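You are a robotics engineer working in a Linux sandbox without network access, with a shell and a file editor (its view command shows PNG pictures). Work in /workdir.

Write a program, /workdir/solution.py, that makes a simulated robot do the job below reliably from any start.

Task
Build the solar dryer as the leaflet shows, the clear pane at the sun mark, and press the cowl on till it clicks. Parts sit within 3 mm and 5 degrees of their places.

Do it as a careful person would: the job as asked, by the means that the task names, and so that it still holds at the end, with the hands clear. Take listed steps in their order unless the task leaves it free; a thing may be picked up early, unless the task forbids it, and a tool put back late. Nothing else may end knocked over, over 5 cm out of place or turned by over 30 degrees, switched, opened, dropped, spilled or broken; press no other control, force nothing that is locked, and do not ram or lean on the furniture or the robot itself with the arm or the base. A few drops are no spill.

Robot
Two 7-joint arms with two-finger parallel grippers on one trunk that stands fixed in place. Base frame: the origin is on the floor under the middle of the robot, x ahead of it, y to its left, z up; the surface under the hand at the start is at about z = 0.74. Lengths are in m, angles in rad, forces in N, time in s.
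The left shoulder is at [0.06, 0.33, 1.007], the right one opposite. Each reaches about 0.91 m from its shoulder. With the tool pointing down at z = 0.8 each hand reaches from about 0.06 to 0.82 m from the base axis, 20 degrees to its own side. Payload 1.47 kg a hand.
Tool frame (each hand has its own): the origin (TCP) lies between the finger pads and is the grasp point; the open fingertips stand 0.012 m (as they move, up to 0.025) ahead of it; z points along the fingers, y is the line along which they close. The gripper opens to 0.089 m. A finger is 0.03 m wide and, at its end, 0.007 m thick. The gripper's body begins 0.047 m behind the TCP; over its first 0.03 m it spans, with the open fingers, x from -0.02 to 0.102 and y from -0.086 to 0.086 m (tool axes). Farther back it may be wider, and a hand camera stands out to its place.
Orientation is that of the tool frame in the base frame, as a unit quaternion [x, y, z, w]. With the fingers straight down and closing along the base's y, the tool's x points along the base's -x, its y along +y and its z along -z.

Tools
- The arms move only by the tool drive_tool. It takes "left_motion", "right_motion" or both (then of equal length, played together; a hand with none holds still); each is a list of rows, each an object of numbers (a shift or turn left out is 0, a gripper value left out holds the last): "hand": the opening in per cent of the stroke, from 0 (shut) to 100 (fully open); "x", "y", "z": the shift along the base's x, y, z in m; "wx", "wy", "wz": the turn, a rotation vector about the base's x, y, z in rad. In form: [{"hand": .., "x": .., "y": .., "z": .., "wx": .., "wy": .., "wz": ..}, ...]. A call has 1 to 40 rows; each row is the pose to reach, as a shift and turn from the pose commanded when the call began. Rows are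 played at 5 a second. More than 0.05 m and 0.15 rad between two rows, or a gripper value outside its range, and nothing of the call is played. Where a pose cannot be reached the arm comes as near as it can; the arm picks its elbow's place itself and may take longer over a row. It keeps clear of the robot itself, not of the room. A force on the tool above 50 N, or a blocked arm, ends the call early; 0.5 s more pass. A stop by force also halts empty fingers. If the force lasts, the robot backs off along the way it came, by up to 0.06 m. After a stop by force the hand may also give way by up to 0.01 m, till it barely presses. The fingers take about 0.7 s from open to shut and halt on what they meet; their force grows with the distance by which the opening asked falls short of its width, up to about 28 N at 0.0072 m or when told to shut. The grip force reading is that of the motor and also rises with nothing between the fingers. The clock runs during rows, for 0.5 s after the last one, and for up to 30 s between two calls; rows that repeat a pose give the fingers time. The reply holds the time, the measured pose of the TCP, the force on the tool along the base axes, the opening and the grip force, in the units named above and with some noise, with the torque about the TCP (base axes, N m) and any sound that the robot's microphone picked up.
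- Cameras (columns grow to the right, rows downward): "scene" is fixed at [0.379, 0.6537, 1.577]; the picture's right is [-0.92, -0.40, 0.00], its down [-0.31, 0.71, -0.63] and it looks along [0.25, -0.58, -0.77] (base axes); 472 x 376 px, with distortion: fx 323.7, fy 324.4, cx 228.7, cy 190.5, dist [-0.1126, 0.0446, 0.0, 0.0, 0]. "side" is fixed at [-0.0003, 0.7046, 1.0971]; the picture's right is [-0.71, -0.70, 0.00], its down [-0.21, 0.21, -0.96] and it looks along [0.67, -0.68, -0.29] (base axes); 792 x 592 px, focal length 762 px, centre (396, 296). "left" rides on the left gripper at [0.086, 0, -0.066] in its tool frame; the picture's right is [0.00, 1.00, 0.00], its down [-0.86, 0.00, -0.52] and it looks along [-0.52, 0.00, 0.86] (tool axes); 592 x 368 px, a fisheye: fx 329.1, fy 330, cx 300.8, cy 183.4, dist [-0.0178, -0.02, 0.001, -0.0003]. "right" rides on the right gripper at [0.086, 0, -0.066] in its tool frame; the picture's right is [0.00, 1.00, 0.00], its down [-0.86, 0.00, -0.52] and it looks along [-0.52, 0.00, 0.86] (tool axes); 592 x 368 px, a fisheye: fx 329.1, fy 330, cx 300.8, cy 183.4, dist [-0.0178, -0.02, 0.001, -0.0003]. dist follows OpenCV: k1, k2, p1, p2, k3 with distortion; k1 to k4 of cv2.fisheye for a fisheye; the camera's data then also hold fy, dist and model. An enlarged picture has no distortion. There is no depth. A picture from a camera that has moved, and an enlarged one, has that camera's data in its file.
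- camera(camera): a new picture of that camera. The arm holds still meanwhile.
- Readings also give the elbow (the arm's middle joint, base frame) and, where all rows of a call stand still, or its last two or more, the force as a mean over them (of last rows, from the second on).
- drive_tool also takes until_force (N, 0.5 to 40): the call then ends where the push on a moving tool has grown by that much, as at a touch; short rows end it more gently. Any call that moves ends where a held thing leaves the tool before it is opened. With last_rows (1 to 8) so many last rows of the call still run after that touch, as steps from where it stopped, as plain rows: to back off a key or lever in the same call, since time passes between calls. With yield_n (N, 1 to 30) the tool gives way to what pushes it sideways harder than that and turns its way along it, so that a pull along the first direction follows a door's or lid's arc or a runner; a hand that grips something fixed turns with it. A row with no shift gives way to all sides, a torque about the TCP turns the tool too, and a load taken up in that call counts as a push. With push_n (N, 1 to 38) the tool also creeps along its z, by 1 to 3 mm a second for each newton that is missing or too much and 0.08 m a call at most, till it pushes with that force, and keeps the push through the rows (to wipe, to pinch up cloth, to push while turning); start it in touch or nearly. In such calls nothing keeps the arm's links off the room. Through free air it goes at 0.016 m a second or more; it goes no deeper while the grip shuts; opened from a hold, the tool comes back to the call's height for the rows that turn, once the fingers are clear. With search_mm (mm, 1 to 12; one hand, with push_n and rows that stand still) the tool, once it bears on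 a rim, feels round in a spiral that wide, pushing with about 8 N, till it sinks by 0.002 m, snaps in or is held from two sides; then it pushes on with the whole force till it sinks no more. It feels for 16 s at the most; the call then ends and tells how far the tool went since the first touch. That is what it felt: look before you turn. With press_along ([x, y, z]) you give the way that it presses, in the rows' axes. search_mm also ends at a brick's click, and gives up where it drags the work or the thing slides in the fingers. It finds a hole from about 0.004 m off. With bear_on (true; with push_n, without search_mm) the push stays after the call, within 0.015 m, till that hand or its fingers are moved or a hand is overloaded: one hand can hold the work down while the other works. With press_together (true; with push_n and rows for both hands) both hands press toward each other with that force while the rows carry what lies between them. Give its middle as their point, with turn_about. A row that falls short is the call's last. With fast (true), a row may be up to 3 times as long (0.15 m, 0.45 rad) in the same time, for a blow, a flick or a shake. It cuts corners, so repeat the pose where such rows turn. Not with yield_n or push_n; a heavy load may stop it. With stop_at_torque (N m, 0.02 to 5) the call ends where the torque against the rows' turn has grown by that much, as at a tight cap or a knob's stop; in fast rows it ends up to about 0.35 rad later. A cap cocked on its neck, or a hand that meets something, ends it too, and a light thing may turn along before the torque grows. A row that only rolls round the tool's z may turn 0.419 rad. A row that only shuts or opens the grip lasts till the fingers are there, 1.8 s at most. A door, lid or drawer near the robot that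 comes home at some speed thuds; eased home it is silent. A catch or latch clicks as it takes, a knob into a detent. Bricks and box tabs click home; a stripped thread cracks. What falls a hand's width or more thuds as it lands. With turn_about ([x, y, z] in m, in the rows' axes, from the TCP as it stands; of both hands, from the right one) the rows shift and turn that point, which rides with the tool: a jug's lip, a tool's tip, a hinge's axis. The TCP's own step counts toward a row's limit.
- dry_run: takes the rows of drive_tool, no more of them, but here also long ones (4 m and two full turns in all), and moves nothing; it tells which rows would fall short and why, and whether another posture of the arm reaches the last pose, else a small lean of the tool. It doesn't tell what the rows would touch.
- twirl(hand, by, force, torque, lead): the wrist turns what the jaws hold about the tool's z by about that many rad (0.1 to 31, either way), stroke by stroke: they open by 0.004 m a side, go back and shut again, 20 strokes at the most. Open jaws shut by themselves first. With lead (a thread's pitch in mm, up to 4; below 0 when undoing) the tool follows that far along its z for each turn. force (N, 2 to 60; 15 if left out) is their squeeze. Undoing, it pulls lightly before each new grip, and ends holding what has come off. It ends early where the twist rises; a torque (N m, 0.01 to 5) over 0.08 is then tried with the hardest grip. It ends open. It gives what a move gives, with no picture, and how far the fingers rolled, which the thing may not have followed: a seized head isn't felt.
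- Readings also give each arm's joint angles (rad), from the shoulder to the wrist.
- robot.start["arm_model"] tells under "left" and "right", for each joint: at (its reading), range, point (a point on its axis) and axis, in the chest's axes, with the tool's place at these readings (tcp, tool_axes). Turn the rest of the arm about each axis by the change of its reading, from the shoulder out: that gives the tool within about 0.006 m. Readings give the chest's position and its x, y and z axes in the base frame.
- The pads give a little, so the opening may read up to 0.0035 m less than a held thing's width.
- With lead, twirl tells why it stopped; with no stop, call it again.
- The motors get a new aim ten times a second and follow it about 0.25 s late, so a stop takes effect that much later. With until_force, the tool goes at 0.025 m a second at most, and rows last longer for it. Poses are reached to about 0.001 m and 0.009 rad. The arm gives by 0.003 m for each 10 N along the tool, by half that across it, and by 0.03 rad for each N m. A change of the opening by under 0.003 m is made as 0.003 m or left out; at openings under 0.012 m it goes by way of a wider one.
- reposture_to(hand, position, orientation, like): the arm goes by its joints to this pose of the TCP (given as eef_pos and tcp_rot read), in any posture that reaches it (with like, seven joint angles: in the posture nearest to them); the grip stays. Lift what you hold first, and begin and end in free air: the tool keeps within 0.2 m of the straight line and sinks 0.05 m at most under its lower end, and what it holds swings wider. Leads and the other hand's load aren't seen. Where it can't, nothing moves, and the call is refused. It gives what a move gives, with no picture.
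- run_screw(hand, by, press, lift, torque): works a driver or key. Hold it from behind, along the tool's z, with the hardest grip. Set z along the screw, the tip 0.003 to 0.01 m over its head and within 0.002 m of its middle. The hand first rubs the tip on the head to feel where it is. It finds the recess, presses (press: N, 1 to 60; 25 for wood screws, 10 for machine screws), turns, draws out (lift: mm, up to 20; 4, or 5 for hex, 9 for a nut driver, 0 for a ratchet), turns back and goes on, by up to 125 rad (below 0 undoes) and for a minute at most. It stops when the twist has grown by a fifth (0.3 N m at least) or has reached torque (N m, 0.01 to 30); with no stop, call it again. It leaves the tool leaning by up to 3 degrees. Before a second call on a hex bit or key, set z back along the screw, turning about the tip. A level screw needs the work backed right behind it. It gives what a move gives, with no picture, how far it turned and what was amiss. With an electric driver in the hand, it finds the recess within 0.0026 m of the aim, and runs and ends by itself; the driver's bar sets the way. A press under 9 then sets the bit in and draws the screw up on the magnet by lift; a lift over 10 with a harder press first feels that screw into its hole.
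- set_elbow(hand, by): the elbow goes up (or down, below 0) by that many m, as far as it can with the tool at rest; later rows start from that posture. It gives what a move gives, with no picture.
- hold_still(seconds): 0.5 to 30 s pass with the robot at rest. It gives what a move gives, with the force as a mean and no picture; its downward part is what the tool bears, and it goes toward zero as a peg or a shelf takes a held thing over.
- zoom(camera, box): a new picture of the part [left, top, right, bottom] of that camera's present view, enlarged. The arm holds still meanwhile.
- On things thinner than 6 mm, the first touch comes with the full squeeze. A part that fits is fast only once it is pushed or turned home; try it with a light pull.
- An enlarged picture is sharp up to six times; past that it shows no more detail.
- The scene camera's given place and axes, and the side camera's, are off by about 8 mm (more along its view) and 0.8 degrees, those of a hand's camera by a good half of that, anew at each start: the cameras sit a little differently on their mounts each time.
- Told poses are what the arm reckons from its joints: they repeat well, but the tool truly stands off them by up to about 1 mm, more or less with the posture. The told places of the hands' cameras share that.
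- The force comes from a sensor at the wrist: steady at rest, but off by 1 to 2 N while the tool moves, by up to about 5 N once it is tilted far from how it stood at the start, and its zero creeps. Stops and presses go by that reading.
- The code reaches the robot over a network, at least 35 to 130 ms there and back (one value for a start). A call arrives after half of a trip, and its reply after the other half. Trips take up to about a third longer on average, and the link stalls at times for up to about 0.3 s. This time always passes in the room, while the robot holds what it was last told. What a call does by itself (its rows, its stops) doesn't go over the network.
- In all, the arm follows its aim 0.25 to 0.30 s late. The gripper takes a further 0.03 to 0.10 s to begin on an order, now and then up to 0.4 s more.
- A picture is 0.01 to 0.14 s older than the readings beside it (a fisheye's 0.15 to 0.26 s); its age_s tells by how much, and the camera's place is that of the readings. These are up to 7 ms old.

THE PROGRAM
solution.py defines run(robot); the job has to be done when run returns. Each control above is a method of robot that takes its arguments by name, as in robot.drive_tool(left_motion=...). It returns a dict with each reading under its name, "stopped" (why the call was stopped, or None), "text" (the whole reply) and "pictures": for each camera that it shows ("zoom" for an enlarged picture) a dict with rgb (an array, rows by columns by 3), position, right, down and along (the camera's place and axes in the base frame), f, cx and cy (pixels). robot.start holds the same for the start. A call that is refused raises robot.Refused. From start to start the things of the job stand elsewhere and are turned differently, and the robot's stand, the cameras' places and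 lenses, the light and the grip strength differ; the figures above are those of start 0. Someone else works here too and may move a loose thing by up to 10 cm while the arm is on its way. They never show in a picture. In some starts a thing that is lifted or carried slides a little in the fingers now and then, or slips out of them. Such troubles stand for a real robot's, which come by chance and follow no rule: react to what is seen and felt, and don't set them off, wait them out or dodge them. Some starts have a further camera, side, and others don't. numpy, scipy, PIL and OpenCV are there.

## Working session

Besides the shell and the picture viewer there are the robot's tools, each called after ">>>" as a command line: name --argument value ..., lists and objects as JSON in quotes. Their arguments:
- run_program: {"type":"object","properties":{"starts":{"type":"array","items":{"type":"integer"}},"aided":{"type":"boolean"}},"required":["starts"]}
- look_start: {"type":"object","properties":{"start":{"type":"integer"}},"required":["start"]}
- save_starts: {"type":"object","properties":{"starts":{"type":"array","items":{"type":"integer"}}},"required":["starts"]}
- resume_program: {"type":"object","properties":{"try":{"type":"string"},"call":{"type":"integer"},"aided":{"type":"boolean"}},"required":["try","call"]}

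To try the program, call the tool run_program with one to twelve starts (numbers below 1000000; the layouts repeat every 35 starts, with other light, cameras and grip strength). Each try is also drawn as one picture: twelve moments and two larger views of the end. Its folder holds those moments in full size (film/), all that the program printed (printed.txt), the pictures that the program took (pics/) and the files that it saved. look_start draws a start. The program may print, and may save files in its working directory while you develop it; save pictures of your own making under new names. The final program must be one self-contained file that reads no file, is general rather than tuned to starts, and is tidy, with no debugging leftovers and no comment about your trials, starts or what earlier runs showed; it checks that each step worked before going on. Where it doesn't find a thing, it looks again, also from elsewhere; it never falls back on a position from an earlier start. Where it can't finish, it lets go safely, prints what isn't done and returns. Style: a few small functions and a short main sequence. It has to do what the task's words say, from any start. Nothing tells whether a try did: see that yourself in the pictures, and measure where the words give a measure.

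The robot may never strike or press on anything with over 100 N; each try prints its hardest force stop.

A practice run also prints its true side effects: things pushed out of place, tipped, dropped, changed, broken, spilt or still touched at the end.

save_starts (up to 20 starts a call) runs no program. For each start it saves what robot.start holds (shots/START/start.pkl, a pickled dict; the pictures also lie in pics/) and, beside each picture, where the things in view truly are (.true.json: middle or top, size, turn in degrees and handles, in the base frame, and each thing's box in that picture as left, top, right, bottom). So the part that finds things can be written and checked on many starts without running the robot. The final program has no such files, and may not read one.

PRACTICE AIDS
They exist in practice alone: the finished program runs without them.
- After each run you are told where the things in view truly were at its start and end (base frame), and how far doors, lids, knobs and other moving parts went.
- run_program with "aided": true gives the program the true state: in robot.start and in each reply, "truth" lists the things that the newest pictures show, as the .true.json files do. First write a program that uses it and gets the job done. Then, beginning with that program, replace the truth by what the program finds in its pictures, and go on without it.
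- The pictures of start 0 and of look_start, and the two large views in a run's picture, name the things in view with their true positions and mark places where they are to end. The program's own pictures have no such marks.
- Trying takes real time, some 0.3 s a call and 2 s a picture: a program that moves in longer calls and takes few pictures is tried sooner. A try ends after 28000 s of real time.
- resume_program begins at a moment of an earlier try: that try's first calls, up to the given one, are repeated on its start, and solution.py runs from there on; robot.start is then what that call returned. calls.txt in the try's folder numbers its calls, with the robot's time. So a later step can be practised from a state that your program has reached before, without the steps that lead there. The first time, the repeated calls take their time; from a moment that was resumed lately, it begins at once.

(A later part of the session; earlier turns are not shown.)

```bash
cd /workdir && cat src/5_arm* src/6_bench*
```

```text
# ---------------------------------------------------------------- arms

class Arm:
    """One arm: its kinematics, its moves and its camera."""

    def __init__(self, robot, side):
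        start = robot.start
        self.robot, self.side, self.reply = robot, side, start
        self.sign = 1 if side == "left" else -1
        model = start["arm_model"][side]
        chest = pose(start["chest position"])
        self.points = apply(chest, model["point"])
        self.axes = np.array(model["axis"]) / np.linalg.norm(model["axis"], axis=1, keepdims=True)
        self.angles, self.limits = np.array(model["at"]), np.array(model["range"])
        self.first = chest @ pose(model["tcp"], Rotation.from_matrix(np.array(model["tool_axes"]).T).as_rotvec())
        self.eye_error, self.postures = np.eye(4), {}
        self.lens_view = View(start["pictures"][side], self)
        self.mount = inv(self.first) @ self.lens_view.told
        self.aim, self.lag, self.home = self.pose, np.zeros(3), tool((0.35, 0.52 * self.sign, 1.15), 0, 25)

    def reading(self, name):
        return np.array(self.reply[f"{self.side}_{name}"], float)

    @property
    def pose(self):
        return pose(self.reading("eef_pos"), Rotation.from_quat(self.reading("tcp_rot")).as_rotvec())

    @property
    def width(self):
        return float(self.reading("width"))

    @property
    def joints(self):
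        return self.reading("joint angles")

    @property
    def load(self):
        return -self.reading("contact_force")[2]

    @property
    def root(self):
        return self

    def rides_on(self, other):
        return self is other

    def hand(self, T=None, width=None):
        width = np.clip(self.width if width is None else width, 0, STROKE)
        return Thing(hand_shape(round(width, 3)), self.pose if T is None else T)

    def heading_to(self, p):
        return np.degrees(np.arctan2(p[1] - self.points[0, 1], p[0] - self.points[0, 0]))

    def wrist_yaw(self, T):
        """The tool's heading, counted on from the arm's own without passing the wrist's stop."""
        heading = self.heading_to(T[:3, 3] - 0.247 * T[:3, 2])
        return heading + wrapped(yaw_of(T) - heading)

    def forward(self, q):
        """The tool's pose and the joints' points and axes at these joint angles."""
        T, points, axes = np.eye(4), [], []
        for point, axis, turn in zip(self.points, self.axes, q - self.angles):
            points.append(T[:3, :3] @ point + T[:3, 3])
            axes.append(T[:3, :3] @ axis)
            joint = pose(w=axis * turn)
            joint[:3, 3] = point - joint[:3, :3] @ point
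            T = T @ joint
        return T @ self.first, np.array(points), np.array(axes)

    def limbs(self, q):
        """Points along the arm from the shoulder to the gripper's body."""
        T, points, axes = self.forward(q)
        joints = [*points[[0, 3, 5]], *(points[5] + np.outer([0.04, -0.04, 0], axes[5])), points[6],
                  T[:3, 3] - 0.16 * T[:3, 2]]
        return np.vstack([np.linspace(a, b, 9) for a, b in zip(joints, joints[1:])])

    def solve(self, T):
        wrist = T[:3, 3] - 0.247 * T[:3, 2]
        if not 0.25 < np.linalg.norm(wrist - self.points[0]) < 0.72 or wrist[0] + self.sign * wrist[1] < 0.1:
            return None
        heading = self.heading_to(wrist)
        q = np.radians([-self.sign * heading, 10, 0, 95, 0, 65, self.sign * (self.wrist_yaw(T) - heading)])
        free = [0, 1, 3, 4, 5, 6]
        for _ in range(20):
            now, points, axes = self.forward(q)
            error = np.r_[T[:3, 3] - now[:3, 3], turn_between(now, T)]
            if np.abs(error).max() < 1e-3:
                play = np.minimum(q - self.limits[:, 0], self.limits[:, 1] - q).min()
                return q if play > 0.25 and q[3] > 0.68 and q[5] > 0.25 else None
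            jacobian = np.hstack([np.cross(axes, now[:3, 3] - points), axes]).T
            step = np.linalg.lstsq(jacobian[:, free], error, rcond=1e-3)[0]
            q[free] += step * min(1, 0.5 / np.abs(step).max())
        return None

    def posture(self, T):
        """Joint angles that reach T with the elbow up and with some play left, or None."""
        key = (T.round(3) + 0.0).tobytes()
        if key not in self.postures:
            self.postures[key] = self.solve(T)
        return self.postures[key]

    def strain(self, *poses):
        """How awkward the worst of these poses is; infinite if one is out of reach."""
        worst = 0.0
        for T in poses:
            q = self.posture(T)
            if q is None:
                return np.inf
            worst = max(worst, 3 * max(0, 1.15 - q[3]) ** 2 + 3 * max(0, q[3] - 2.5) ** 2
                        + 3 * max(0, 0.65 - q[5]) ** 2 + max(0, abs(q[6]) - 1.8) ** 2 / 2)
        return worst

    def move(self, T=None, width=None, step=0.04, force=None, rest=0, **options):
        """Goes straight to T, or till it feels the force. Returns whether it got there."""
        start, T = self.aim, self.aim if T is None else T
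        shift, turn = T[:3, 3] - start[:3, 3], turn_between(start, T)
        count = int(max(1, np.ceil(np.linalg.norm(shift) / step), np.ceil(np.linalg.norm(turn) / 0.13)))
        if count + rest > 40:
            return (self.move(between(start, T, 0.5), width, step, force, 0, **options)
                    and self.move(T, width, step, force, rest, **options))
        rows = [dict(zip(("x", "y", "z", "wx", "wy", "wz"), (np.r_[shift, turn] * min(1, k / count)).tolist()))
                for k in range(1, count + rest + 1)]
        if width is not None:
            rows = [dict(row, hand=float(np.clip(100 * width / STROKE, 0, 100))) for row in rows]
        if force is not None:
            options["until_force"] = force
        self.reply = self.robot.drive_tool(**{f"{self.side}_motion": rows}, **options)
        self.aim = T
        if self.reply["stopped"] and shift.any():
            self.aim = between(start, T, (self.pose[:3, 3] + self.lag - start[:3, 3]) @ shift / (shift @ shift))
        astray = distance(self.aim, self.pose) > 0.008 or angle(self.aim, self.pose) > 3
        if astray:
            self.aim = self.pose
        return not (self.reply["stopped"] or astray)

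    def push(self, force):
        """Pushes along the tool with this force. Returns whether something clicked."""
        self.reply = self.robot.drive_tool(**{f"{self.side}_motion": [{"z": 0.0}] * 10}, push_n=force, yield_n=2)
        self.aim = self.pose
        return "click" in self.reply["text"] or "snap" in self.reply["text"]

    def settle(self):
        self.reply = self.robot.hold_still(seconds=0.5)

    def follow(self, T, **options):
        """As move, but makes up for the lag that steer has found."""
        return self.move(shifted(T, self.lag), **options)

    def steer(self, T, point, **options):
        """Goes to T and corrects till this point of the tool frame is where it should be."""
        for _ in range(4):
            if not self.follow(T, **options):
                return False
            miss = apply(T, point) - apply(self.pose, point)
            self.lag = np.clip(self.lag + 0.8 * miss, -0.003, 0.003)
            if np.linalg.norm(miss[:2]) < 0.0003:
                break
        return True

    def swing(self, T):
        """Goes to T through free air by the joints, which also brings the elbow back up."""
        q, self.lag = self.posture(T), np.zeros(3)
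        if q is None:
            return False
        try:
            self.reply = self.robot.reposture_to(hand=self.side, position=T[:3, 3].tolist(), like=q.tolist(),
                                                 orientation=Rotation.from_matrix(T[:3, :3]).as_quat().tolist())
        except self.robot.Refused:
            return False
        self.aim = T if distance(T, self.pose) < 0.003 else self.pose
        return self.aim is T

    def picture(self, points=None):
        """A picture of the whole view, or one enlarged on these points, once the arm has come to rest."""
        time.sleep(0.3)
        if points is None:
            return View(self.robot.camera(camera=self.side)["pictures"][self.side], self)
        size = np.array(self.lens_view.image.shape[1::-1])
        uv = np.clip(self.lens_view.project(points, self.pose @ self.mount @ self.eye_error), 0, size)
        middle, half = (uv.max(0) + uv.min(0)) / 2, np.maximum(np.ptp(uv, axis=0) / 2 + 12, 55)
        frame = np.r_[np.maximum(middle - half, 0), np.minimum(middle + half, size)].round().astype(int)
        return View(self.robot.zoom(camera=self.side, box=frame.tolist())["pictures"]["zoom"], self)


# ---------------------------------------------------------------- what is where

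class Bench:
    """The two arms and what is known of the table."""

    def __init__(self, robot):
        self.arms, self.things = [Arm(robot, "left"), Arm(robot, "right")], []
        self.atlas = self.table = self.heights = None

    def other(self, arm):
        return self.arms[arm is self.arms[0]]

    def all(self, shape):
        return [thing for thing in self.things if thing.shape is shape]

    @property
    def base(self):
        return self.all(BASE)[0]

    def look(self, arm, points=None):
        view = arm.picture(points)
        view.hands = [each.hand() for each in self.arms]
        return view

    def gap(self, thing, ignore=()):
        """How near a thing comes to the table, to the strange things and to the known ones."""
        points = apply(thing.pose, thing.shape.points)
        heights = self.heights[self.atlas.cells(points)]
        over = points[:, 2] - TABLE - heights
        gaps = [thing.gap(other) for other in self.things if other not in ignore]
        return min(*gaps, over[heights > 0].min(initial=0.05), 0.05 if over.min() > -0.002 else over.min())

    def arm_gap(self, arm, q, others=None):
        """How near the arm's links come to any thing and to the other arm, on the safe side: it picks its own elbow."""
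        limbs, other = arm.limbs(q), self.other(arm)
        others = other.limbs(other.joints) if others is None else others
        over = (limbs[:, 2] - TABLE - self.heights[self.atlas.cells(limbs)]).min()
        return min(np.linalg.norm(limbs[:, None] - others, axis=2).min() - 0.14,
                   0.6 * (min(over, *[thing.gap_to(limbs, 0.13) for thing in self.things]) - 0.047))


ON_TABLE, ROUGHLY = (6, 6, 0, 0, 0, 5), (14, 14, 0, 0, 0, 9)


def level(T):
    return flat(T[0, 3], T[1, 3], TABLE, yaw_of(T))


def spot(bench, atlas, thing, count=3):
    """Puts the thing, with its riders, at the likeliest of the places that the atlas offers. Returns the score."""
    found = []
    for colour_score, T in atlas.search(thing, bench.things, count):
        thing.pose = T
        found.append((colour_score * fit(atlas.views, thing, bench.things, ROUGHLY, riders=True), thing.pose))
    score, thing.pose = max(found, key=lambda each: each[0])
    return score


def survey(bench):
    """Pictures of the whole table from both hands."""
    views = []
    for arm in bench.arms:
        park(bench, bench.other(arm))
        for x, y, tilt in ((0.45, 0.12, 35), (0.58, 0.3, 48), (0.45, 0.45, 35)):
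            fly(bench, arm, tool((x, y * arm.sign, 1.15), 0, tilt))
            views.append(bench.look(arm))
        park(bench, arm)
    return views


def take_stock(bench, views):
    """Finds every part, and what else stands on the table."""
    bench.atlas = Atlas(views)
    for shape, slots in ((ROOF, ()), (RACK, RACK_SLOTS), (STAND, STAND_SLOTS), (SIEVE, ()), (SIEVE, ()),
                         (STONE, ()), (COWL, ()), (PIPE, ()), (THERMOMETER, ())):
        thing = Thing(shape)
        bench.things += [thing, *[Thing(part, local, thing) for part, local in slots]]
        spot(bench, bench.atlas, thing)
    bench.table, bench.heights = bench.atlas.ground(bench.things)


def calibrate(bench, arm):
    """Finds how the arm's camera sits on its mount, from the base seen from several sides."""
    base, seen = bench.base, []
    first, heading = base.pose, arm.heading_to(base.pose[:3, 3])
    for x, y, z, turn, tilt in ((-0.1, 0, 0.26, 0, 35), (-0.12, 0.1, 0.29, -10, 40), (-0.03, 0.06, 0.28, -70, 31),
                                (-0.02, 0, 0.28, 0, 15), (-0.03, -0.06, 0.28, 70, 31), (-0.12, -0.1, 0.29, 10, 40)):
        poses = [flat(*first[:3, 3], heading) @ tool((x - back, y, z), turn, tilt) for back in np.arange(0, 0.2, 0.02)]
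        fly(bench, arm, next((T for T in poses if arm.strain(T) < 1), poses[-1]))
        view = bench.look(arm, apply(first, BASE.corners * 1.15))
        fit([view], base, bench.things, (20, 20, 12, 0.5, 0.5, 4))
        if fit([view], base, bench.things, (3, 3, 3, 2, 2, 1)) > 0.55:
            seen.append((view, view.project(base.corners)))
        base.pose = first
    park(bench, arm)
    if len(seen) < 4:
        return False

    def misses(x):
        corners = apply(first @ flat(x[6], x[7], 0, x[8]), BASE.corners)
        return np.concatenate([x[:6] * 100] + [(view.project(corners, view.told @ pose(x[:3], x[3:6])) - uv).ravel()
                                               for view, uv in seen])

    x = least_squares(misses, np.zeros(9), loss="soft_l1", x_scale="jac").x
    arm.eye_error, base.pose = pose(x[:3], x[3:6]), first @ flat(x[6], x[7], 0, x[8])
    turn_right_way([view for view, _ in seen], base, bench.things)
    return True


def get_bearings(bench):
    """Finds the base, calibrates both cameras on it, and finds the parts."""
    bench.things = [Thing(BASE)]
    for _ in range(3):
        views = survey(bench)
        if spot(bench, Atlas(views), bench.base) > 0.2 and all(calibrate(bench, arm) for arm in bench.arms):
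            return take_stock(bench, views)
    raise Trouble("the base was not found")


def spot_again(bench, atlas, thing):
    """Finds a thing anew, and keeps it turned as before where its colours don't tell. Returns whether it is there."""
    last = level(thing.pose)
    found = spot(bench, atlas, thing, count=2) > 0.15
    step = 1 if thing.shape in ROUND else 180
    thing.pose = thing.pose @ flat(yaw=step * round((yaw_of(last) - yaw_of(thing.pose)) / step)) if found else last
    return found


def sight(bench, arm, thing):
    """Looks for the thing around its last known place, from where the arm is. Returns whether it is there."""
    built = thing.root is bench.base and any(other.carrier is bench.base for other in bench.things)
    if built and inspect(bench, arm, thing, 0.45):
        return True
    atlas = Atlas([bench.look(arm)], *[(c - 0.13, c + 0.13) for c in thing.root.pose[:2, 3]])
    return spot_again(bench, atlas, thing.root) and inspect(bench, arm, thing)


def inspect(bench, arm, thing, enough=0.2):
    """Measures the thing's pose in an enlarged picture. Returns whether it is there."""
    root = thing.root
    views = [bench.look(arm, np.vstack([thing.corners + d for d in ([0.008, 0.008, 0], [-0.008, -0.008, 0])]))]
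    score = fit(views, root, bench.things, ON_TABLE, riders=True)
    for rider in bench.all(POST) if thing.shape is POST else [thing]:
        if rider.rides_on(root):
            turn_right_way(views, rider, bench.things)
    if thing is not root or thing.shape.alike > 1:
        score = fit(views, thing, bench.things, (2, 2, 0, 0, 0, 4) if thing is root else (3, 2, 0.5, 1.5, 0.5, 1.5))
    return score > enough
```

```bash
cd /workdir && cat src/7_plan*
```

```text
# ---------------------------------------------------------------- choosing grips and ways

def grips(width, tip, play, spots, best_tilt=15, leeway=50):
    """Tool poses in a part's frame that pinch it at these (x, y, heading) with the fingertips down at `tip` (mm)."""
    found = []
    for (x, y, heading), tilt in itertools.product(spots, (0, 10, 18, 26, 34, 42, 50)):
        z = tip + 16 * np.sin(np.radians(tilt)) + 8 * np.cos(np.radians(tilt))
        T = tool(np.array([x, y, z]) * MM, heading, tilt) @ flat(z=0.008 - fingertip(width * MM))
        found.append((T, ((tilt - best_tilt) / leeway) ** 2))
    return SimpleNamespace(width=width * MM, opening=(width + play) * MM, poses=found)


def around(step):
    return [(0, 0, heading) for heading in range(0, 360, step)]


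GRIPS = {
    BASE: grips(59.2, 22.6, 9, around(180), best_tilt=0, leeway=10),
    STONE: grips(48, 6, 20, around(180)), POST: grips(24, 116, 14, around(90)), PANE: grips(4.6, 110, 22, around(180)),
    WALL: grips(4, 104, 22, around(180)), PANEL: grips(4, 104, 22, around(180)),
    SIEVE: grips(10, 5, 18, [(x * turn, y, 90 - 90 * turn) for y in (-51.2, 51.2) for turn in (1, -1) for x in (0, 15)]),
    ROOF: grips(46, 8, 20, around(15)), PIPE: grips(34, 32, 20, around(20)), COWL: grips(50, 10, 20, around(20)),
    THERMOMETER: grips(38, 29.5, 20, around(15))}


class Seat:
    """Where a part belongs: its pose on a carrier, how deep it goes in, and the parts that guide it."""

    def __init__(self, name, shape, carrier, local, depth=0, guides=(), way=None):
        self.name, self.shape, self.carrier, self.local = name, shape, carrier, local
        self.depth, self.guides, self.part = depth * MM, guides, None
        self.way = [UP * (self.depth + 0.015)] if way is None else way

    @property
    def pose(self):
        return self.carrier.pose @ self.local if self.carrier else self.local

    def turns(self):
        ways = self.shape.ways or 18
        return [flat(yaw=360 * k / ways) for k in range(ways)]

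    def stations(self, turn):
        """The part's poses on its way in, the seated one last."""
        return [self.pose @ flat(*offset) @ turn for offset in [*self.way, (0, 0, 0)]]


def crowding(bench, plan, rest, ignore):
    """The cost of the tight places in a plan; infinite if the hand or the arm would touch something."""
    arm, thing, grip = plan.arm, plan.thing, GRIPS[plan.thing.shape]
    pick, *stations = [T @ plan.grasp for T in (thing.pose, *rest)]
    poses = [(pick, grip.opening), (raised(pick, 0.04), grip.opening), (raised(pick, 0.1), grip.opening),
             (stations[-1], grip.width + 0.012), (raised(stations[0], 0.05), grip.width), (stations[0], grip.width)]
    cost, other = 0.0, bench.other(arm)
    parked = other.limbs(other.posture(other.home))
    for T, width in poses:
        gap = min(bench.gap(arm.hand(T, width), [thing, plan.seat.carrier, *ignore]),
                  bench.arm_gap(arm, arm.posture(T), parked) if arm.posture(T) is not None else 0.05)
        if gap < 0.001:
            return np.inf
        cost = max(cost, ramp(gap, 0.012, 0.0))
    return cost


def choose(bench, things, seat, ignore=()):
    """The best way to bring one of these things to the seat, or None."""
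    plans = []
    for arm, thing, turn in itertools.product(bench.arms, things, seat.turns()):
        stations = seat.stations(turn)
        lift = 0.03 if thing.shape is BASE else 0.05 if thing.shape is STONE else max(0.1, thing.shape.height)
        for grasp, cost in GRIPS[thing.shape].poses:
            pick, put = thing.pose @ grasp, stations[-1] @ grasp
            cost += (arm.strain(pick, raised(pick, lift)) + abs(arm.wrist_yaw(put) - arm.wrist_yaw(pick)) / 900
                     + 0.15 * (distance(raised(arm.pose, pick[2, 3] - arm.pose[2, 3]), pick) > 0.1
                               or angle(arm.pose, pick) > 13))
            if cost < np.inf:
                cost += arm.strain(put, stations[0] @ grasp, raised(stations[0] @ grasp, 0.03))
                plans.append(SimpleNamespace(arm=arm, thing=thing, seat=seat, turn=turn, grasp=grasp, cost=cost))
    best = None
    for plan in sorted(plans, key=lambda plan: plan.cost):
        if plan.cost >= (best.cost if best else 4):
            break
        plan.cost += crowding(bench, plan, seat.stations(plan.turn), ignore)
        if plan.cost < (best.cost if best else 4):
            best = plan
    return best


def lifted(arm, T, z):
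    """T raised toward the height z as far as the arm reaches."""
    poses = [raised(T, by) for by in np.linspace(max(0, z - T[2, 3]), 0, 6)]
    return next((P for P in poses if arm.posture(P) is not None), T)


def roomiest(ways, room, enough):
    """The first of the ways that has room enough, or else the one with the most."""
    tried = []
    for way in ways:
        tried.append((room(way), way))
        if tried[-1][0] >= enough:
            break
    return max(tried, key=lambda each: each[0])[1]


def fly(bench, arm, goal, width=STROKE):
    """Takes the empty hand to the goal, over whatever is in the way."""
    def room(way):
        postures = [arm.posture(T) for T in way]
        if bench.heights is None or any(q is None for q in postures):
            return 0.0
        return min(min(bench.gap(arm.hand(arm.forward(q)[0], width)), bench.arm_gap(arm, q))
                   for q in np.linspace(*postures, 14))

    ways = ((lifted(arm, arm.aim, z), lifted(arm, goal, z)) for z in np.arange(0.98, 1.23, 0.04))
    start, end = roomiest(ways, room, 0.04)
    if distance(start, arm.aim) > 0.002:
        arm.move(start)
    if abs(arm.width - width) > 0.01:
        arm.move(width=width, rest=2)
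    there = arm.swing(end) or arm.swing(arm.home) and arm.swing(end) or arm.move(end)
    if not (there and (distance(end, goal) < 0.001 or arm.move(goal))):
        raise Trouble(f"the {arm.side} arm did not get through")


def park(bench, arm):
    if distance(arm.aim, arm.home) > 0.01:
        fly(bench, arm, arm.home)


def route(arm, start, end):
    """Tool poses along a straight way, turned the way round that the wrist can follow."""
    yaw = arm.wrist_yaw(end) - arm.wrist_yaw(start)
    count = int(max(distance(start, end) / 0.025, abs(yaw) / 7)) + 1
    poses = []
    for part in np.linspace(0, 1, count + 1):
        T = flat(yaw=yaw * part) @ between(start, flat(yaw=-yaw) @ end, part)
        T[:3, 3] = start[:3, 3] + (end[:3, 3] - start[:3, 3]) * part
        poses.append(T)
    return poses


def carrying_way(bench, arm, thing, goal):
    """The lowest way for the hand and the held thing to above the goal that clears everything."""
    load = [t for t in bench.things if t.rides_on(thing)]

    def room(way):
        return min(min(bench.gap(Thing(thing.shape, T @ thing.local), load), bench.gap(arm.hand(T), load),
                       0.05 if arm.posture(T) is not None else 0.0) for T in way)

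    ways = (route(arm, lifted(arm, arm.aim, z), lifted(arm, goal, max(z, goal[2, 3])))
            for z in arm.aim[2, 3] + np.arange(0.005, 0.33, 0.025))
    return roomiest(ways, room, 0.018)


def lookouts(bench, plan):
    """Poses, the best first, from which the idle hand sees the held part at its seat and is not in the way."""
    worker, thing, arm = plan.arm, plan.thing, bench.other(plan.arm)
    way = [T @ inv(thing.local) for T in plan.seat.stations(plan.turn)]
    way = [between(a, b, part) for a, b in zip(way, [*way[1:], raised(way[-1], 0.12)]) for part in (0, 0.5, 1)]
    hands = [worker.hand(T, STROKE) for T in way]
    limbs = np.vstack([worker.limbs(q) for q in [worker.joints, *map(worker.posture, way)] if q is not None])
    middle, options = (thing.corners.mean(0) + bench.base.pose[:3, 3] + UP * 0.06) / 2, []
    for azimuth, polar, under in itertools.product(range(0, 360, 20), (30, 42, 54), (False, True)):
        toward = flat(yaw=azimuth)[:3, :3] @ [np.sin(np.radians(polar)), 0, np.cos(np.radians(polar))]
        T = tool((0, 0, 0), azimuth, 25 - polar) if under else tool((0, 0, 0), azimuth + 180, polar + 25)
        T[:3, 3] = middle + 0.34 * toward - T[:3, :3] @ arm.mount[:3, 3]
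        cost, hand, q = arm.strain(T) + 1.5 * (1 - abs(toward @ worker.pose[:3, 1])), arm.hand(T), arm.posture(T)
        if cost < 3 and min(bench.arm_gap(arm, q, limbs), bench.gap(hand), *map(hand.gap, hands)) > 0.04:
            in_sight = [len(edges_in_sight([thing], scene, (T @ arm.mount)[:3, 3])[0])
                        for scene in ([*bench.things, worker.hand()], [])]
            options.append((cost + 2 * (1 - in_sight[0] / in_sight[1]), T))
    return [T for _, T in sorted(options, key=lambda each: each[0])]
```

```bash
cd /workdir && cat src/8_steps*
```

```text
# ---------------------------------------------------------------- taking and carrying

def find_again(bench, thing):
    """Searches the whole table for a thing that is not where it was."""
    if not spot_again(bench, Atlas(survey(bench)), thing.root):
        raise Trouble(f"the {thing.shape.name} was not found")


def approach(bench, things, seat):
    """Brings a hand over one of the things and looks at it. Returns the plan for it, or None if there is none."""
    plan = choose(bench, things, seat)
    for _ in range(6):
        if plan is None:
            return None
        arm, thing, pick = plan.arm, plan.thing, plan.thing.pose @ plan.grasp
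        park(bench, bench.other(arm))
        fly(bench, arm, lifted(arm, pick, max(0.98, pick[2, 3] + 0.13)))
        there = sight(bench, arm, thing)
        if not there:
            find_again(bench, thing)
        plan = choose(bench, [thing], seat) or choose(bench, things, seat)
        if there and plan and plan.arm is arm and plan.thing is thing:
            if distance(pick, thing.pose @ plan.grasp) < 0.03 and angle(pick, thing.pose @ plan.grasp) < 20:
                return plan
    raise Trouble(f"the {things[0].shape.name} could not be made out")


def holds(arm, thing):
    width = GRIPS[thing.shape].width
    return abs(arm.width - width + 0.0007) < min(0.003, width / 2)


def open_and_rise(arm, width):
    arm.move(width=width, rest=2)
    arm.move(raised(arm.aim, 0.04), step=0.01)
    arm.move(lifted(arm, arm.aim, arm.aim[2, 3] + 0.07))


def let_go(arm, thing, carrier=None):
    thing.attach(carrier)
    open_and_rise(arm, GRIPS[thing.shape].width + 0.012)


def close_on(bench, plan):
    """Comes down on the thing, with a last look from close by, and grips it. Returns the load on the empty hand."""
    arm, thing, grip = plan.arm, plan.thing, GRIPS[plan.thing.shape]
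    seen = thing.pose @ plan.grasp
    arm.move(raised(seen, arm.aim[2, 3] - seen[2, 3]), width=grip.opening)
    arm.move(raised(seen, 0.06), step=0.03, rest=2)
    unloaded, there = arm.load, inspect(bench, arm, thing)
    pick = thing.pose @ plan.grasp
    if not there or angle(seen, pick) > 15:
        raise Trouble(f"the {thing.shape.name} has moved")
    if arm.move(pick, step=0.005, force=7) or distance(arm.pose, pick) < 0.002:
        if thing.shape is BASE:
            arm.move(raised(arm.aim, -0.007), step=0.001, force=4)
            arm.move(raised(arm.aim, fingertip(grip.width) - fingertip(grip.opening) + 0.0005))
        arm.move(width=0, rest=4)
    if not holds(arm, thing):
        open_and_rise(arm, grip.opening)
        raise Trouble(f"the {thing.shape.name} was not gripped")
    thing.origin = Seat("place", thing.shape, thing.carrier, thing.local, 16 if thing.carrier else 0)
    thing.carrier, thing.local = arm, inv(plan.grasp)
    return unloaded


def draw_out(arm, thing, unloaded):
    """Lifts the held part out of its slot. It is set upright first, or the holder would jam on it and come along."""
    waist = thing.pose @ flat(z=0.008)
    for lean in (0, 2, -2, 0):
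        upright = flat(*waist[:3, 3], yaw_of(waist)) @ pose(w=(np.radians(lean), 0, 0)) @ flat(z=-0.008)
        arm.move(upright @ inv(thing.local), step=0.003)
        arm.move(raised(arm.aim, 0.021), step=0.003, rest=3)
        if arm.load - unloaded < 2.4:
            return
        arm.move(raised(arm.aim, -0.021), step=0.003)
    let_go(arm, thing, thing.origin.carrier)
    raise Trouble(f"the {thing.shape.name} is stuck")


def take(bench, plan):
    """Grips the thing and lifts it a little."""
    arm, thing = plan.arm, plan.thing
    unloaded = close_on(bench, plan)
    if thing.origin.carrier:
        draw_out(arm, thing, unloaded)
    else:
        arm.move(raised(arm.aim, 0.02), step=0.005)
    check_held(arm, thing)


def check_held(arm, thing):
    if not holds(arm, thing):
        raise Trouble(f"the {thing.shape.name} slipped out")


def carry(bench, arm, thing, goal):
    """Takes the held thing to the pose `goal`, and comes down on it by feel."""
    goal = goal @ inv(thing.local)
    way = carrying_way(bench, arm, thing, goal)
    for T in [*way[:-1:12], way[-1]]:
        there = arm.move(T, step=0.03)
        check_held(arm, thing)
        if not (there or arm.swing(T)):
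            raise Trouble(f"the {thing.shape.name} was not carried through")
    arm.lag = np.zeros(3)
    if arm.aim[2, 3] > goal[2, 3] + 0.06:
        arm.move(raised(goal, 0.05), step=0.025)
    if not arm.move(goal, step=0.005, force=6):
        check_held(arm, thing)
        arm.move(raised(arm.aim, 0.015))


def set_down(bench, plan):
    """Puts the held thing on the table, or back into the slot that it came from."""
    arm, thing, seat = plan.arm, plan.thing, plan.seat
    carry(bench, arm, thing, seat.stations(plan.turn)[0])
    if seat.depth:
        lower_in(plan, seat.pose, probes(12, 0.001))
    else:
        arm.move(raised(arm.aim, -0.04), step=0.002, force=4)
    let_go(arm, thing, seat.carrier)
    thing.pose = seat.pose @ plan.turn


def move_to(bench, thing, T):
    """Moves a thing to another place on the table. Returns whether a hand could do that."""
    plan = approach(bench, [thing], on_table(thing.shape, T))
    if plan:
        take(bench, plan)
        set_down(bench, plan)
    return plan is not None


def on_table(shape, T):
    return Seat("table", shape, None, T)


def free_places(bench, thing, near, turns=(0,), keep_off=()):
    """Places on the table with room for the thing and for a hand, the nearest first."""
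    grid = np.array(list(itertools.product(np.arange(0.3, 0.72, 0.025), np.arange(-0.66, 0.62, 0.025))))
    for xy in grid[np.argsort(np.linalg.norm(grid - near, axis=1))]:
        probes = [Thing(thing.shape, flat(*xy, TABLE, yaw_of(thing.pose) + turn)) for turn in turns]
        poses = [probe.pose for probe in probes if bench.table[bench.atlas.cells(probe.corners)].all()
                 and min([bench.gap(probe, [thing]), *[probe.gap(other) for other in keep_off]]) > 0.03]
        if poses:
            yield poses


def shift_aside(bench, thing, keep_off):
    places = itertools.islice(free_places(bench, thing, thing.pose[:2, 3], (0, 45, -45, 90), keep_off), 12)
    if not any(move_to(bench, thing, T) for poses in places for T in poses):
        raise Trouble(f"there is no room for the {thing.shape.name}")


def bring_nearer(bench, thing, seat):
    """Sets a thing down where, and turned as, it can be taken to its seat in one go."""
    places = free_places(bench, thing, (0.55, 0.33 * np.sign(thing.pose[1, 3])), range(0, 360, 45))
    for poses in itertools.islice(places, 0, 0 if thing.carrier else 60, 3):
        for T in sorted(poses, key=lambda T: angle(T, seat.pose)):
            if choose(bench, [Thing(thing.shape, T)], seat, [thing]) and move_to(bench, thing, T):
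                return
    raise Trouble(f"the {thing.shape.name} is out of reach")


# ---------------------------------------------------------------- the base

SITE = Shape("site", [box(110, 90, (0, 190)), box(70, (-195, -90), (45, 190))])
ROOM = {SIEVE: (0.015, 0.7), STONE: (0.02, 0.6), ROOF: (0.015, 2), PIPE: (0.045, 1), COWL: (0.04, 1),
        THERMOMETER: (0.04, 3)}


def track(start, end):
    """The room that the base needs to be slid from start to end and turned there."""
    there = shifted(start, end[:3, 3] - start[:3, 3])
    legs = [(start, there), [between(there, end, part) for part in np.linspace(0, 1, 9)]]
    return Thing(Shape("track", [np.vstack([apply(inv(end) @ T, BASE.corners) for T in leg]) / MM for leg in legs]), end)


def clearing_cost(things):
    return sum(ROOM.get(thing.shape, (0, np.inf))[1] for thing in things)


def choose_site(bench):
    """Where the base can stand with its sun mark to the robot and within both arms' reach.

    Returns that place, the track to it, and the things that are in the way."""
    base, options = bench.base, []
    play = {thing: min(0.01, base.gap(thing) - 0.002) for thing in bench.things if thing is not base}
    poses = [flat(x, y, TABLE, yaw) for x in np.arange(0.4, 0.611, 0.015) for y in np.arange(-0.18, 0.121, 0.015)
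             for yaw in (-90, -100, -80)]
    for T in [base.pose, *poses]:
        cost = ((T[0, 3] - 0.5) / 0.09) ** 2 + ((T[1, 3] + 0.01) / 0.12) ** 2 + (wrapped(yaw_of(T) + 90) / 22) ** 2
        options.append((cost - 0.7 * (T is base.pose), Thing(SITE, T)))
    best, least = None, np.inf
    for cost, site in sorted(options, key=lambda each: each[0]):
        if cost >= least:
            break
        near = [thing for thing in play if site.gap(thing) < ROOM.get(thing.shape, [0.025])[0]]
        if cost + clearing_cost(near) < least and bench.gap(site, bench.things) > 0.01:
            way = track(base.pose, site.pose)
            near += [thing for thing in play if thing not in near and way.gap(thing) < play[thing]]
            on_top = bench.table[bench.atlas.cells(apply(site.pose, BASE.corners))].all()
            if cost + clearing_cost(near) < least and on_top and bench.gap(way, bench.things) > 0:
                best, least = (site, way, near), cost + clearing_cost(near)
    if best is None:
        raise Trouble("there is no room for the base")
    return best


def slide_base(bench, site):
    """Slides the base over the table to the site and turns it there, holding it by the stone's frame."""
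    base, plan = bench.base, approach(bench, [bench.base], on_table(BASE, site))
    if plan is None:
        raise Trouble("the base is out of reach")
    close_on(bench, plan)
    arm, start = plan.arm, base.pose
    for T in (start, shifted(start, site[:3, 3] - start[:3, 3]), site):
        if not (arm.move(raised(T @ inv(base.local), 0.002), step=0.01, force=15) and holds(arm, base)):
            break
    arm.move(raised(arm.aim, -0.006), step=0.001, force=4)
    let_go(arm, base)
    base.pose = level(base.pose)
    if not sight(bench, arm, base):
        find_again(bench, base)


def set_up_base(bench):
    """Turns the base's sun mark to the robot, so that the sieves can be slid in."""
    for _ in range(8):
        site, way, in_the_way = choose_site(bench)
        if in_the_way:
            shift_aside(bench, in_the_way[0], [site, way])
        elif distance(site.pose, bench.base.pose) > 0.008 or angle(site.pose, bench.base.pose) > 4:
            slide_base(bench, site.pose)
        else:
            return
    raise Trouble("the base could not be set up")


# ---------------------------------------------------------------- fitting parts

def leaflet(bench):
    """The seats of all parts, in the leaflet's order."""
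    base, roof = bench.base, bench.all(ROOF)[0]

    def at(x, y, z, yaw=0):
        return flat(x * MM, y * MM, z * MM, yaw)

    posts = [Seat("post", POST, base, at(x, y, 8, 90 * k), 14) for k, (x, y) in enumerate(CORNERS)]
    front_left, front_right, back_right, back_left = posts
    slide = [np.array([0, -0.148, 0.005]), UP * 0.005]
    pipe = Seat("pipe", PIPE, roof, at(0, 0, 6), 20)
    return [Seat("stone", STONE, base, at(0, 0, 22.3), 4), back_right, back_left, front_right, front_left,
            Seat("right runner wall", WALL, base, at(85, 0, 22, 90), 140, [front_right, back_right]),
            Seat("left runner wall", WALL, base, at(-85, 0, 22, -90), 140, [front_left, back_left]),
            Seat("black panel", PANEL, base, at(0, 65, 22), 140, [back_left, back_right]),
            Seat("lower sieve", SIEVE, base, at(0, 0, 22 + RUNNERS[0]), 0, posts, slide),
            Seat("upper sieve", SIEVE, base, at(0, 0, 22 + RUNNERS[1]), 0, posts, slide),
            Seat("clear pane", PANE, base, at(0, -65, 22), 140, [front_left, front_right]),
            Seat("roof", ROOF, base, at(0, 0, 162), 12, posts), pipe,
            Seat("cowl", COWL, roof, at(0, 0, 66.5), 9.5, [pipe]),
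            Seat("thermometer", THERMOMETER, roof, at(*DIAL_HOLE, -21.5), 27.5)]


def guided(seat):
    """The seat's pose, moved and turned as the tops of its guides stand."""
    if not seat.guides:
        return seat.pose
    top = UP * (0.154 if seat.guides[0].shape is POST else PIPE.height)
    due, real = (np.array([apply(each.pose, top)[:2] @ [1, 1j] for each in things])
                 for things in (seat.guides, [guide.part for guide in seat.guides]))
    shift = real.mean() - due.mean()
    turn = np.angle(np.vdot(due - due.mean(), real - real.mean()) + 1e-12, deg=True)
    return shifted(seat.pose @ flat(yaw=turn), (shift.real, shift.imag, 0))


def look_at_dryer(bench, arm, thing):
    """Pictures from both hands, brought into line on the dryer, which is placed as this arm sees it."""
    base, points = bench.base, np.vstack([bench.base.corners, thing.corners])
    views = [bench.look(each, points) for each in (arm, bench.other(arm))]
    base.pose = level(base.pose)
    if fit(views, base, bench.things, (4, 4, 0, 0, 0, 2), riders=True) < 0.3:
        return None
    for view in views:
        before = base.pose
        if fit([view], base, bench.things, (2, 2, 2, 0.4, 0.4, 0.4), riders=True) < 0.45:
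            base.pose = before
        elif view.arm is not arm:
            view.told, base.pose = before @ inv(base.pose) @ view.told, before
    return views


def measure(bench, plan):
    """Measures the seat, and how the part lies in the hand."""
    arm, thing, seat = plan.arm, plan.thing, plan.seat
    arm.settle()
    check_held(arm, thing)
    views = look_at_dryer(bench, arm, thing)
    if views is None:
        raise Trouble("the dryer is not where it was")
    for part in [guide.part for guide in seat.guides] + [seat.carrier] * (seat.carrier is not bench.base):
        fit(views, part, bench.things, (1, 1, 0.3, 0.4, 0.4, 0.6))
    slid = [raised(thing.pose, -by) for by in (0, 0.008, 0.016, 0.024)]
    if likeliest(thing, slid, lambda: fit(views, thing, bench.things, (6, 1, 6, 1, 5, 1), about=arm.pose)) < 0.3:
        raise Trouble(f"the {thing.shape.name} was not seen in the hand")


def probes(count, pitch):
    """Small sideways shifts, winding outward."""
    return np.array([pitch * np.sqrt(k) * np.array([np.cos(2.4 * k), np.sin(2.4 * k), 0]) for k in range(count)])


def lower_in(plan, goal, shifts):
    """Feels the held part into the mouth of its seat and down to the bottom. Returns whether it got there."""
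    arm, thing, depth = plan.arm, plan.thing, plan.seat.depth
    foot = thing.local[:3, 3]

    def at(height, shift):
        return shifted(goal, shift + UP * height) @ inv(thing.local)

    def height():
        return thing.pose[2, 3] - goal[2, 3]

    for shift in shifts:
        arm.steer(at(depth + 0.003, shift), foot, step=0.004, force=6)
        arm.follow(at(depth - 0.005, shift), step=0.001, force=4)
        if height() < depth - 0.003:
            break
        arm.move(raised(arm.aim, 0.004))
    else:
        return False
    if height() > 0.006:
        arm.follow(at(0.004, shift), step=0.005, force=9)
    arm.follow(at(-0.004, shift), step=0.001, force=6)
    return height() < (0.004 if thing.shape is COWL else 0.002)


def slide_in(plan, goal, shifts):
    """Slides the held sieve in over its runners and sets it down. Returns whether it got there."""
    arm, thing = plan.arm, plan.thing
    outside, inside = plan.seat.way

    def at(offset):
        return goal @ inv(plan.turn) @ flat(*offset) @ plan.turn @ inv(thing.local)

    for shift in shifts * [1, 0, 0]:
        arm.steer(at(outside + shift), thing.local[:3, 3], step=0.004, force=6)
        if (arm.follow(at(outside + shift + [0, 0.03, 0]), step=0.002, force=4)
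                and arm.follow(at(inside + shift), step=0.005, force=5)):
            arm.follow(at(shift - UP * 0.004), step=0.001, force=3)
            return abs(thing.pose[2, 3] - goal[2, 3]) < 0.004
        arm.follow(at(outside + shift), step=0.015)
    return False


def press_cowl(arm, cowl):
    """Presses on both flanks of the cowl's tip with the fingertips, ever harder, till it clicks."""
    top, opening = apply(cowl.pose, UP * COWL.height), 0.014
    T = min((tool(top + UP * fingertip(opening), heading, 0) for heading in range(0, 360, 15)),
            key=lambda T: arm.strain(T) + angle(T, arm.pose) / 300)
    arm.move(raised(T, max(0.03, arm.aim[2, 3] - T[2, 3])), width=opening, rest=3)
    arm.steer(raised(T, 0.008), np.zeros(3), step=0.015)
    touched = not arm.follow(raised(T, -0.008), step=0.001, force=3)
    clicked = touched and any(arm.push(force) for force in (12, 20, 28, 38))
    arm.move(raised(arm.aim, 0.002), width=2 * opening, rest=2)
    arm.move(lifted(arm, arm.aim, arm.aim[2, 3] + 0.08), step=0.015)
    return clicked


def is_seated(bench, plan):
    """Whether both cameras show the part in its place."""
    thing, seat = plan.thing, plan.seat
    views = look_at_dryer(bench, plan.arm, thing)
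    if views is None or fit(views, thing, bench.things, (3, 3, 3, 1.5, 1.5, 2)) < 0.3:
        return False
    turn_right_way(views, thing, bench.things)
    crooked = min(angle(seat.pose @ turn, thing.pose) for turn in seat.turns()) if thing.shape.ways else lean_of(thing.pose)
    return distance(seat.pose, thing.pose) < 0.0025 and crooked < 4


def put_in(bench, plan):
    arm, thing, seat = plan.arm, plan.thing, plan.seat
    carry(bench, arm, thing, seat.stations(plan.turn)[0])
    for T in lookouts(bench, plan)[:3]:
        with contextlib.suppress(Trouble):
            fly(bench, bench.other(arm), T)
            break
    for count in (1, 3, 7, 7):
        measure(bench, plan)
        if (slide_in if thing.shape is SIEVE else lower_in)(plan, guided(seat) @ plan.turn, probes(count, 0.0007)):
            return let_go(arm, thing, seat.carrier)
        arm.move(seat.stations(plan.turn)[0] @ inv(thing.local), step=0.01)
    raise Trouble(f"the {seat.name} did not go in")


def candidates(bench, seat, seats):
    """The parts that may go to this seat. Of the last two of a kind, the other one has to reach the other seat."""
    free = [thing for thing in bench.all(seat.shape) if thing not in [each.part for each in seats]]
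    later = [each for each in seats if each.shape is seat.shape and each is not seat and not each.part]
    if len(later) == 1:
        return [thing for thing, other in (free, free[::-1]) if choose(bench, [other], later[0])] or free
    return free


def mount(bench, seat, seats):
    """Fetches the part for a seat, puts it in and checks it."""
    things = [seat.part] if seat.part else candidates(bench, seat, seats)
    plan = approach(bench, things, seat)
    if plan is None:
        bring_nearer(bench, things[0], seat)
        plan = approach(bench, things, seat)
    if plan is None:
        raise Trouble(f"the {seat.name} is out of reach")
    take(bench, plan)
    put_in(bench, plan)
    seat.part = plan.thing
    if seat.shape is COWL:
        press_cowl(plan.arm, plan.thing) or print("no click")
    if not is_seated(bench, plan):
        print(f"the {seat.name} does not sit right")
    park(bench, bench.other(plan.arm))


# ---------------------------------------------------------------- the job

def free_hands(bench):
    """Puts back what a hand holds, or notes where it may have fallen, and takes both hands out of the way."""
    for thing in [thing for thing in bench.things if thing.carrier in bench.arms]:
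        arm, origin = thing.carrier, thing.origin
        with contextlib.suppress(Trouble):
            park(bench, bench.other(arm))
            arm.settle()
            check_held(arm, thing)
            set_down(bench, SimpleNamespace(arm=arm, thing=thing, seat=origin, turn=np.eye(4)))
        if thing.carrier is arm:
            arm.move(raised(arm.aim, -0.3 * holds(arm, thing)), step=0.005, force=5)
            let_go(arm, thing)
            if origin.carrier and distance(level(thing.pose), level(origin.pose)) < 0.02:
                thing.carrier, thing.local = origin.carrier, origin.local
            else:
                thing.pose = level(thing.pose)
    for arm in bench.arms:
        with contextlib.suppress(Trouble):
            park(bench, arm)


def look_for_base(bench):
    base = bench.base
    arm = min(bench.arms, key=lambda arm: distance(arm.home, base.pose))
    over = flat(*base.pose[:3, 3], arm.heading_to(base.pose[:3, 3])) @ tool((-0.16, 0, 0.36), 0, 38)
    fly(bench, arm, over)
    if not sight(bench, arm, base):
        find_again(bench, base)


def insist(bench, step, *arguments):
    """Does a step; if that goes wrong, frees the hands, looks again and starts the step anew."""
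    for tries_left in range(2, -1, -1):
        try:
            return step(bench, *arguments)
        except Trouble as trouble:
            if not tries_left:
                raise
            print(f"Trying again: {trouble}.")
            free_hands(bench)
            with contextlib.suppress(Trouble):
                look_for_base(bench)


def run(robot):
    bench, seats = Bench(robot), []
    try:
        get_bearings(bench)
        seats = leaflet(bench)
        insist(bench, set_up_base)
        for seat in seats:
            insist(bench, mount, seat, seats)
        print("The solar dryer is built.")
    except Trouble as trouble:
        print(f"Stopped: {trouble}. Not done: {', '.join(seat.name for seat in seats if not seat.part) or 'all'}.")
    free_hands(bench)
```

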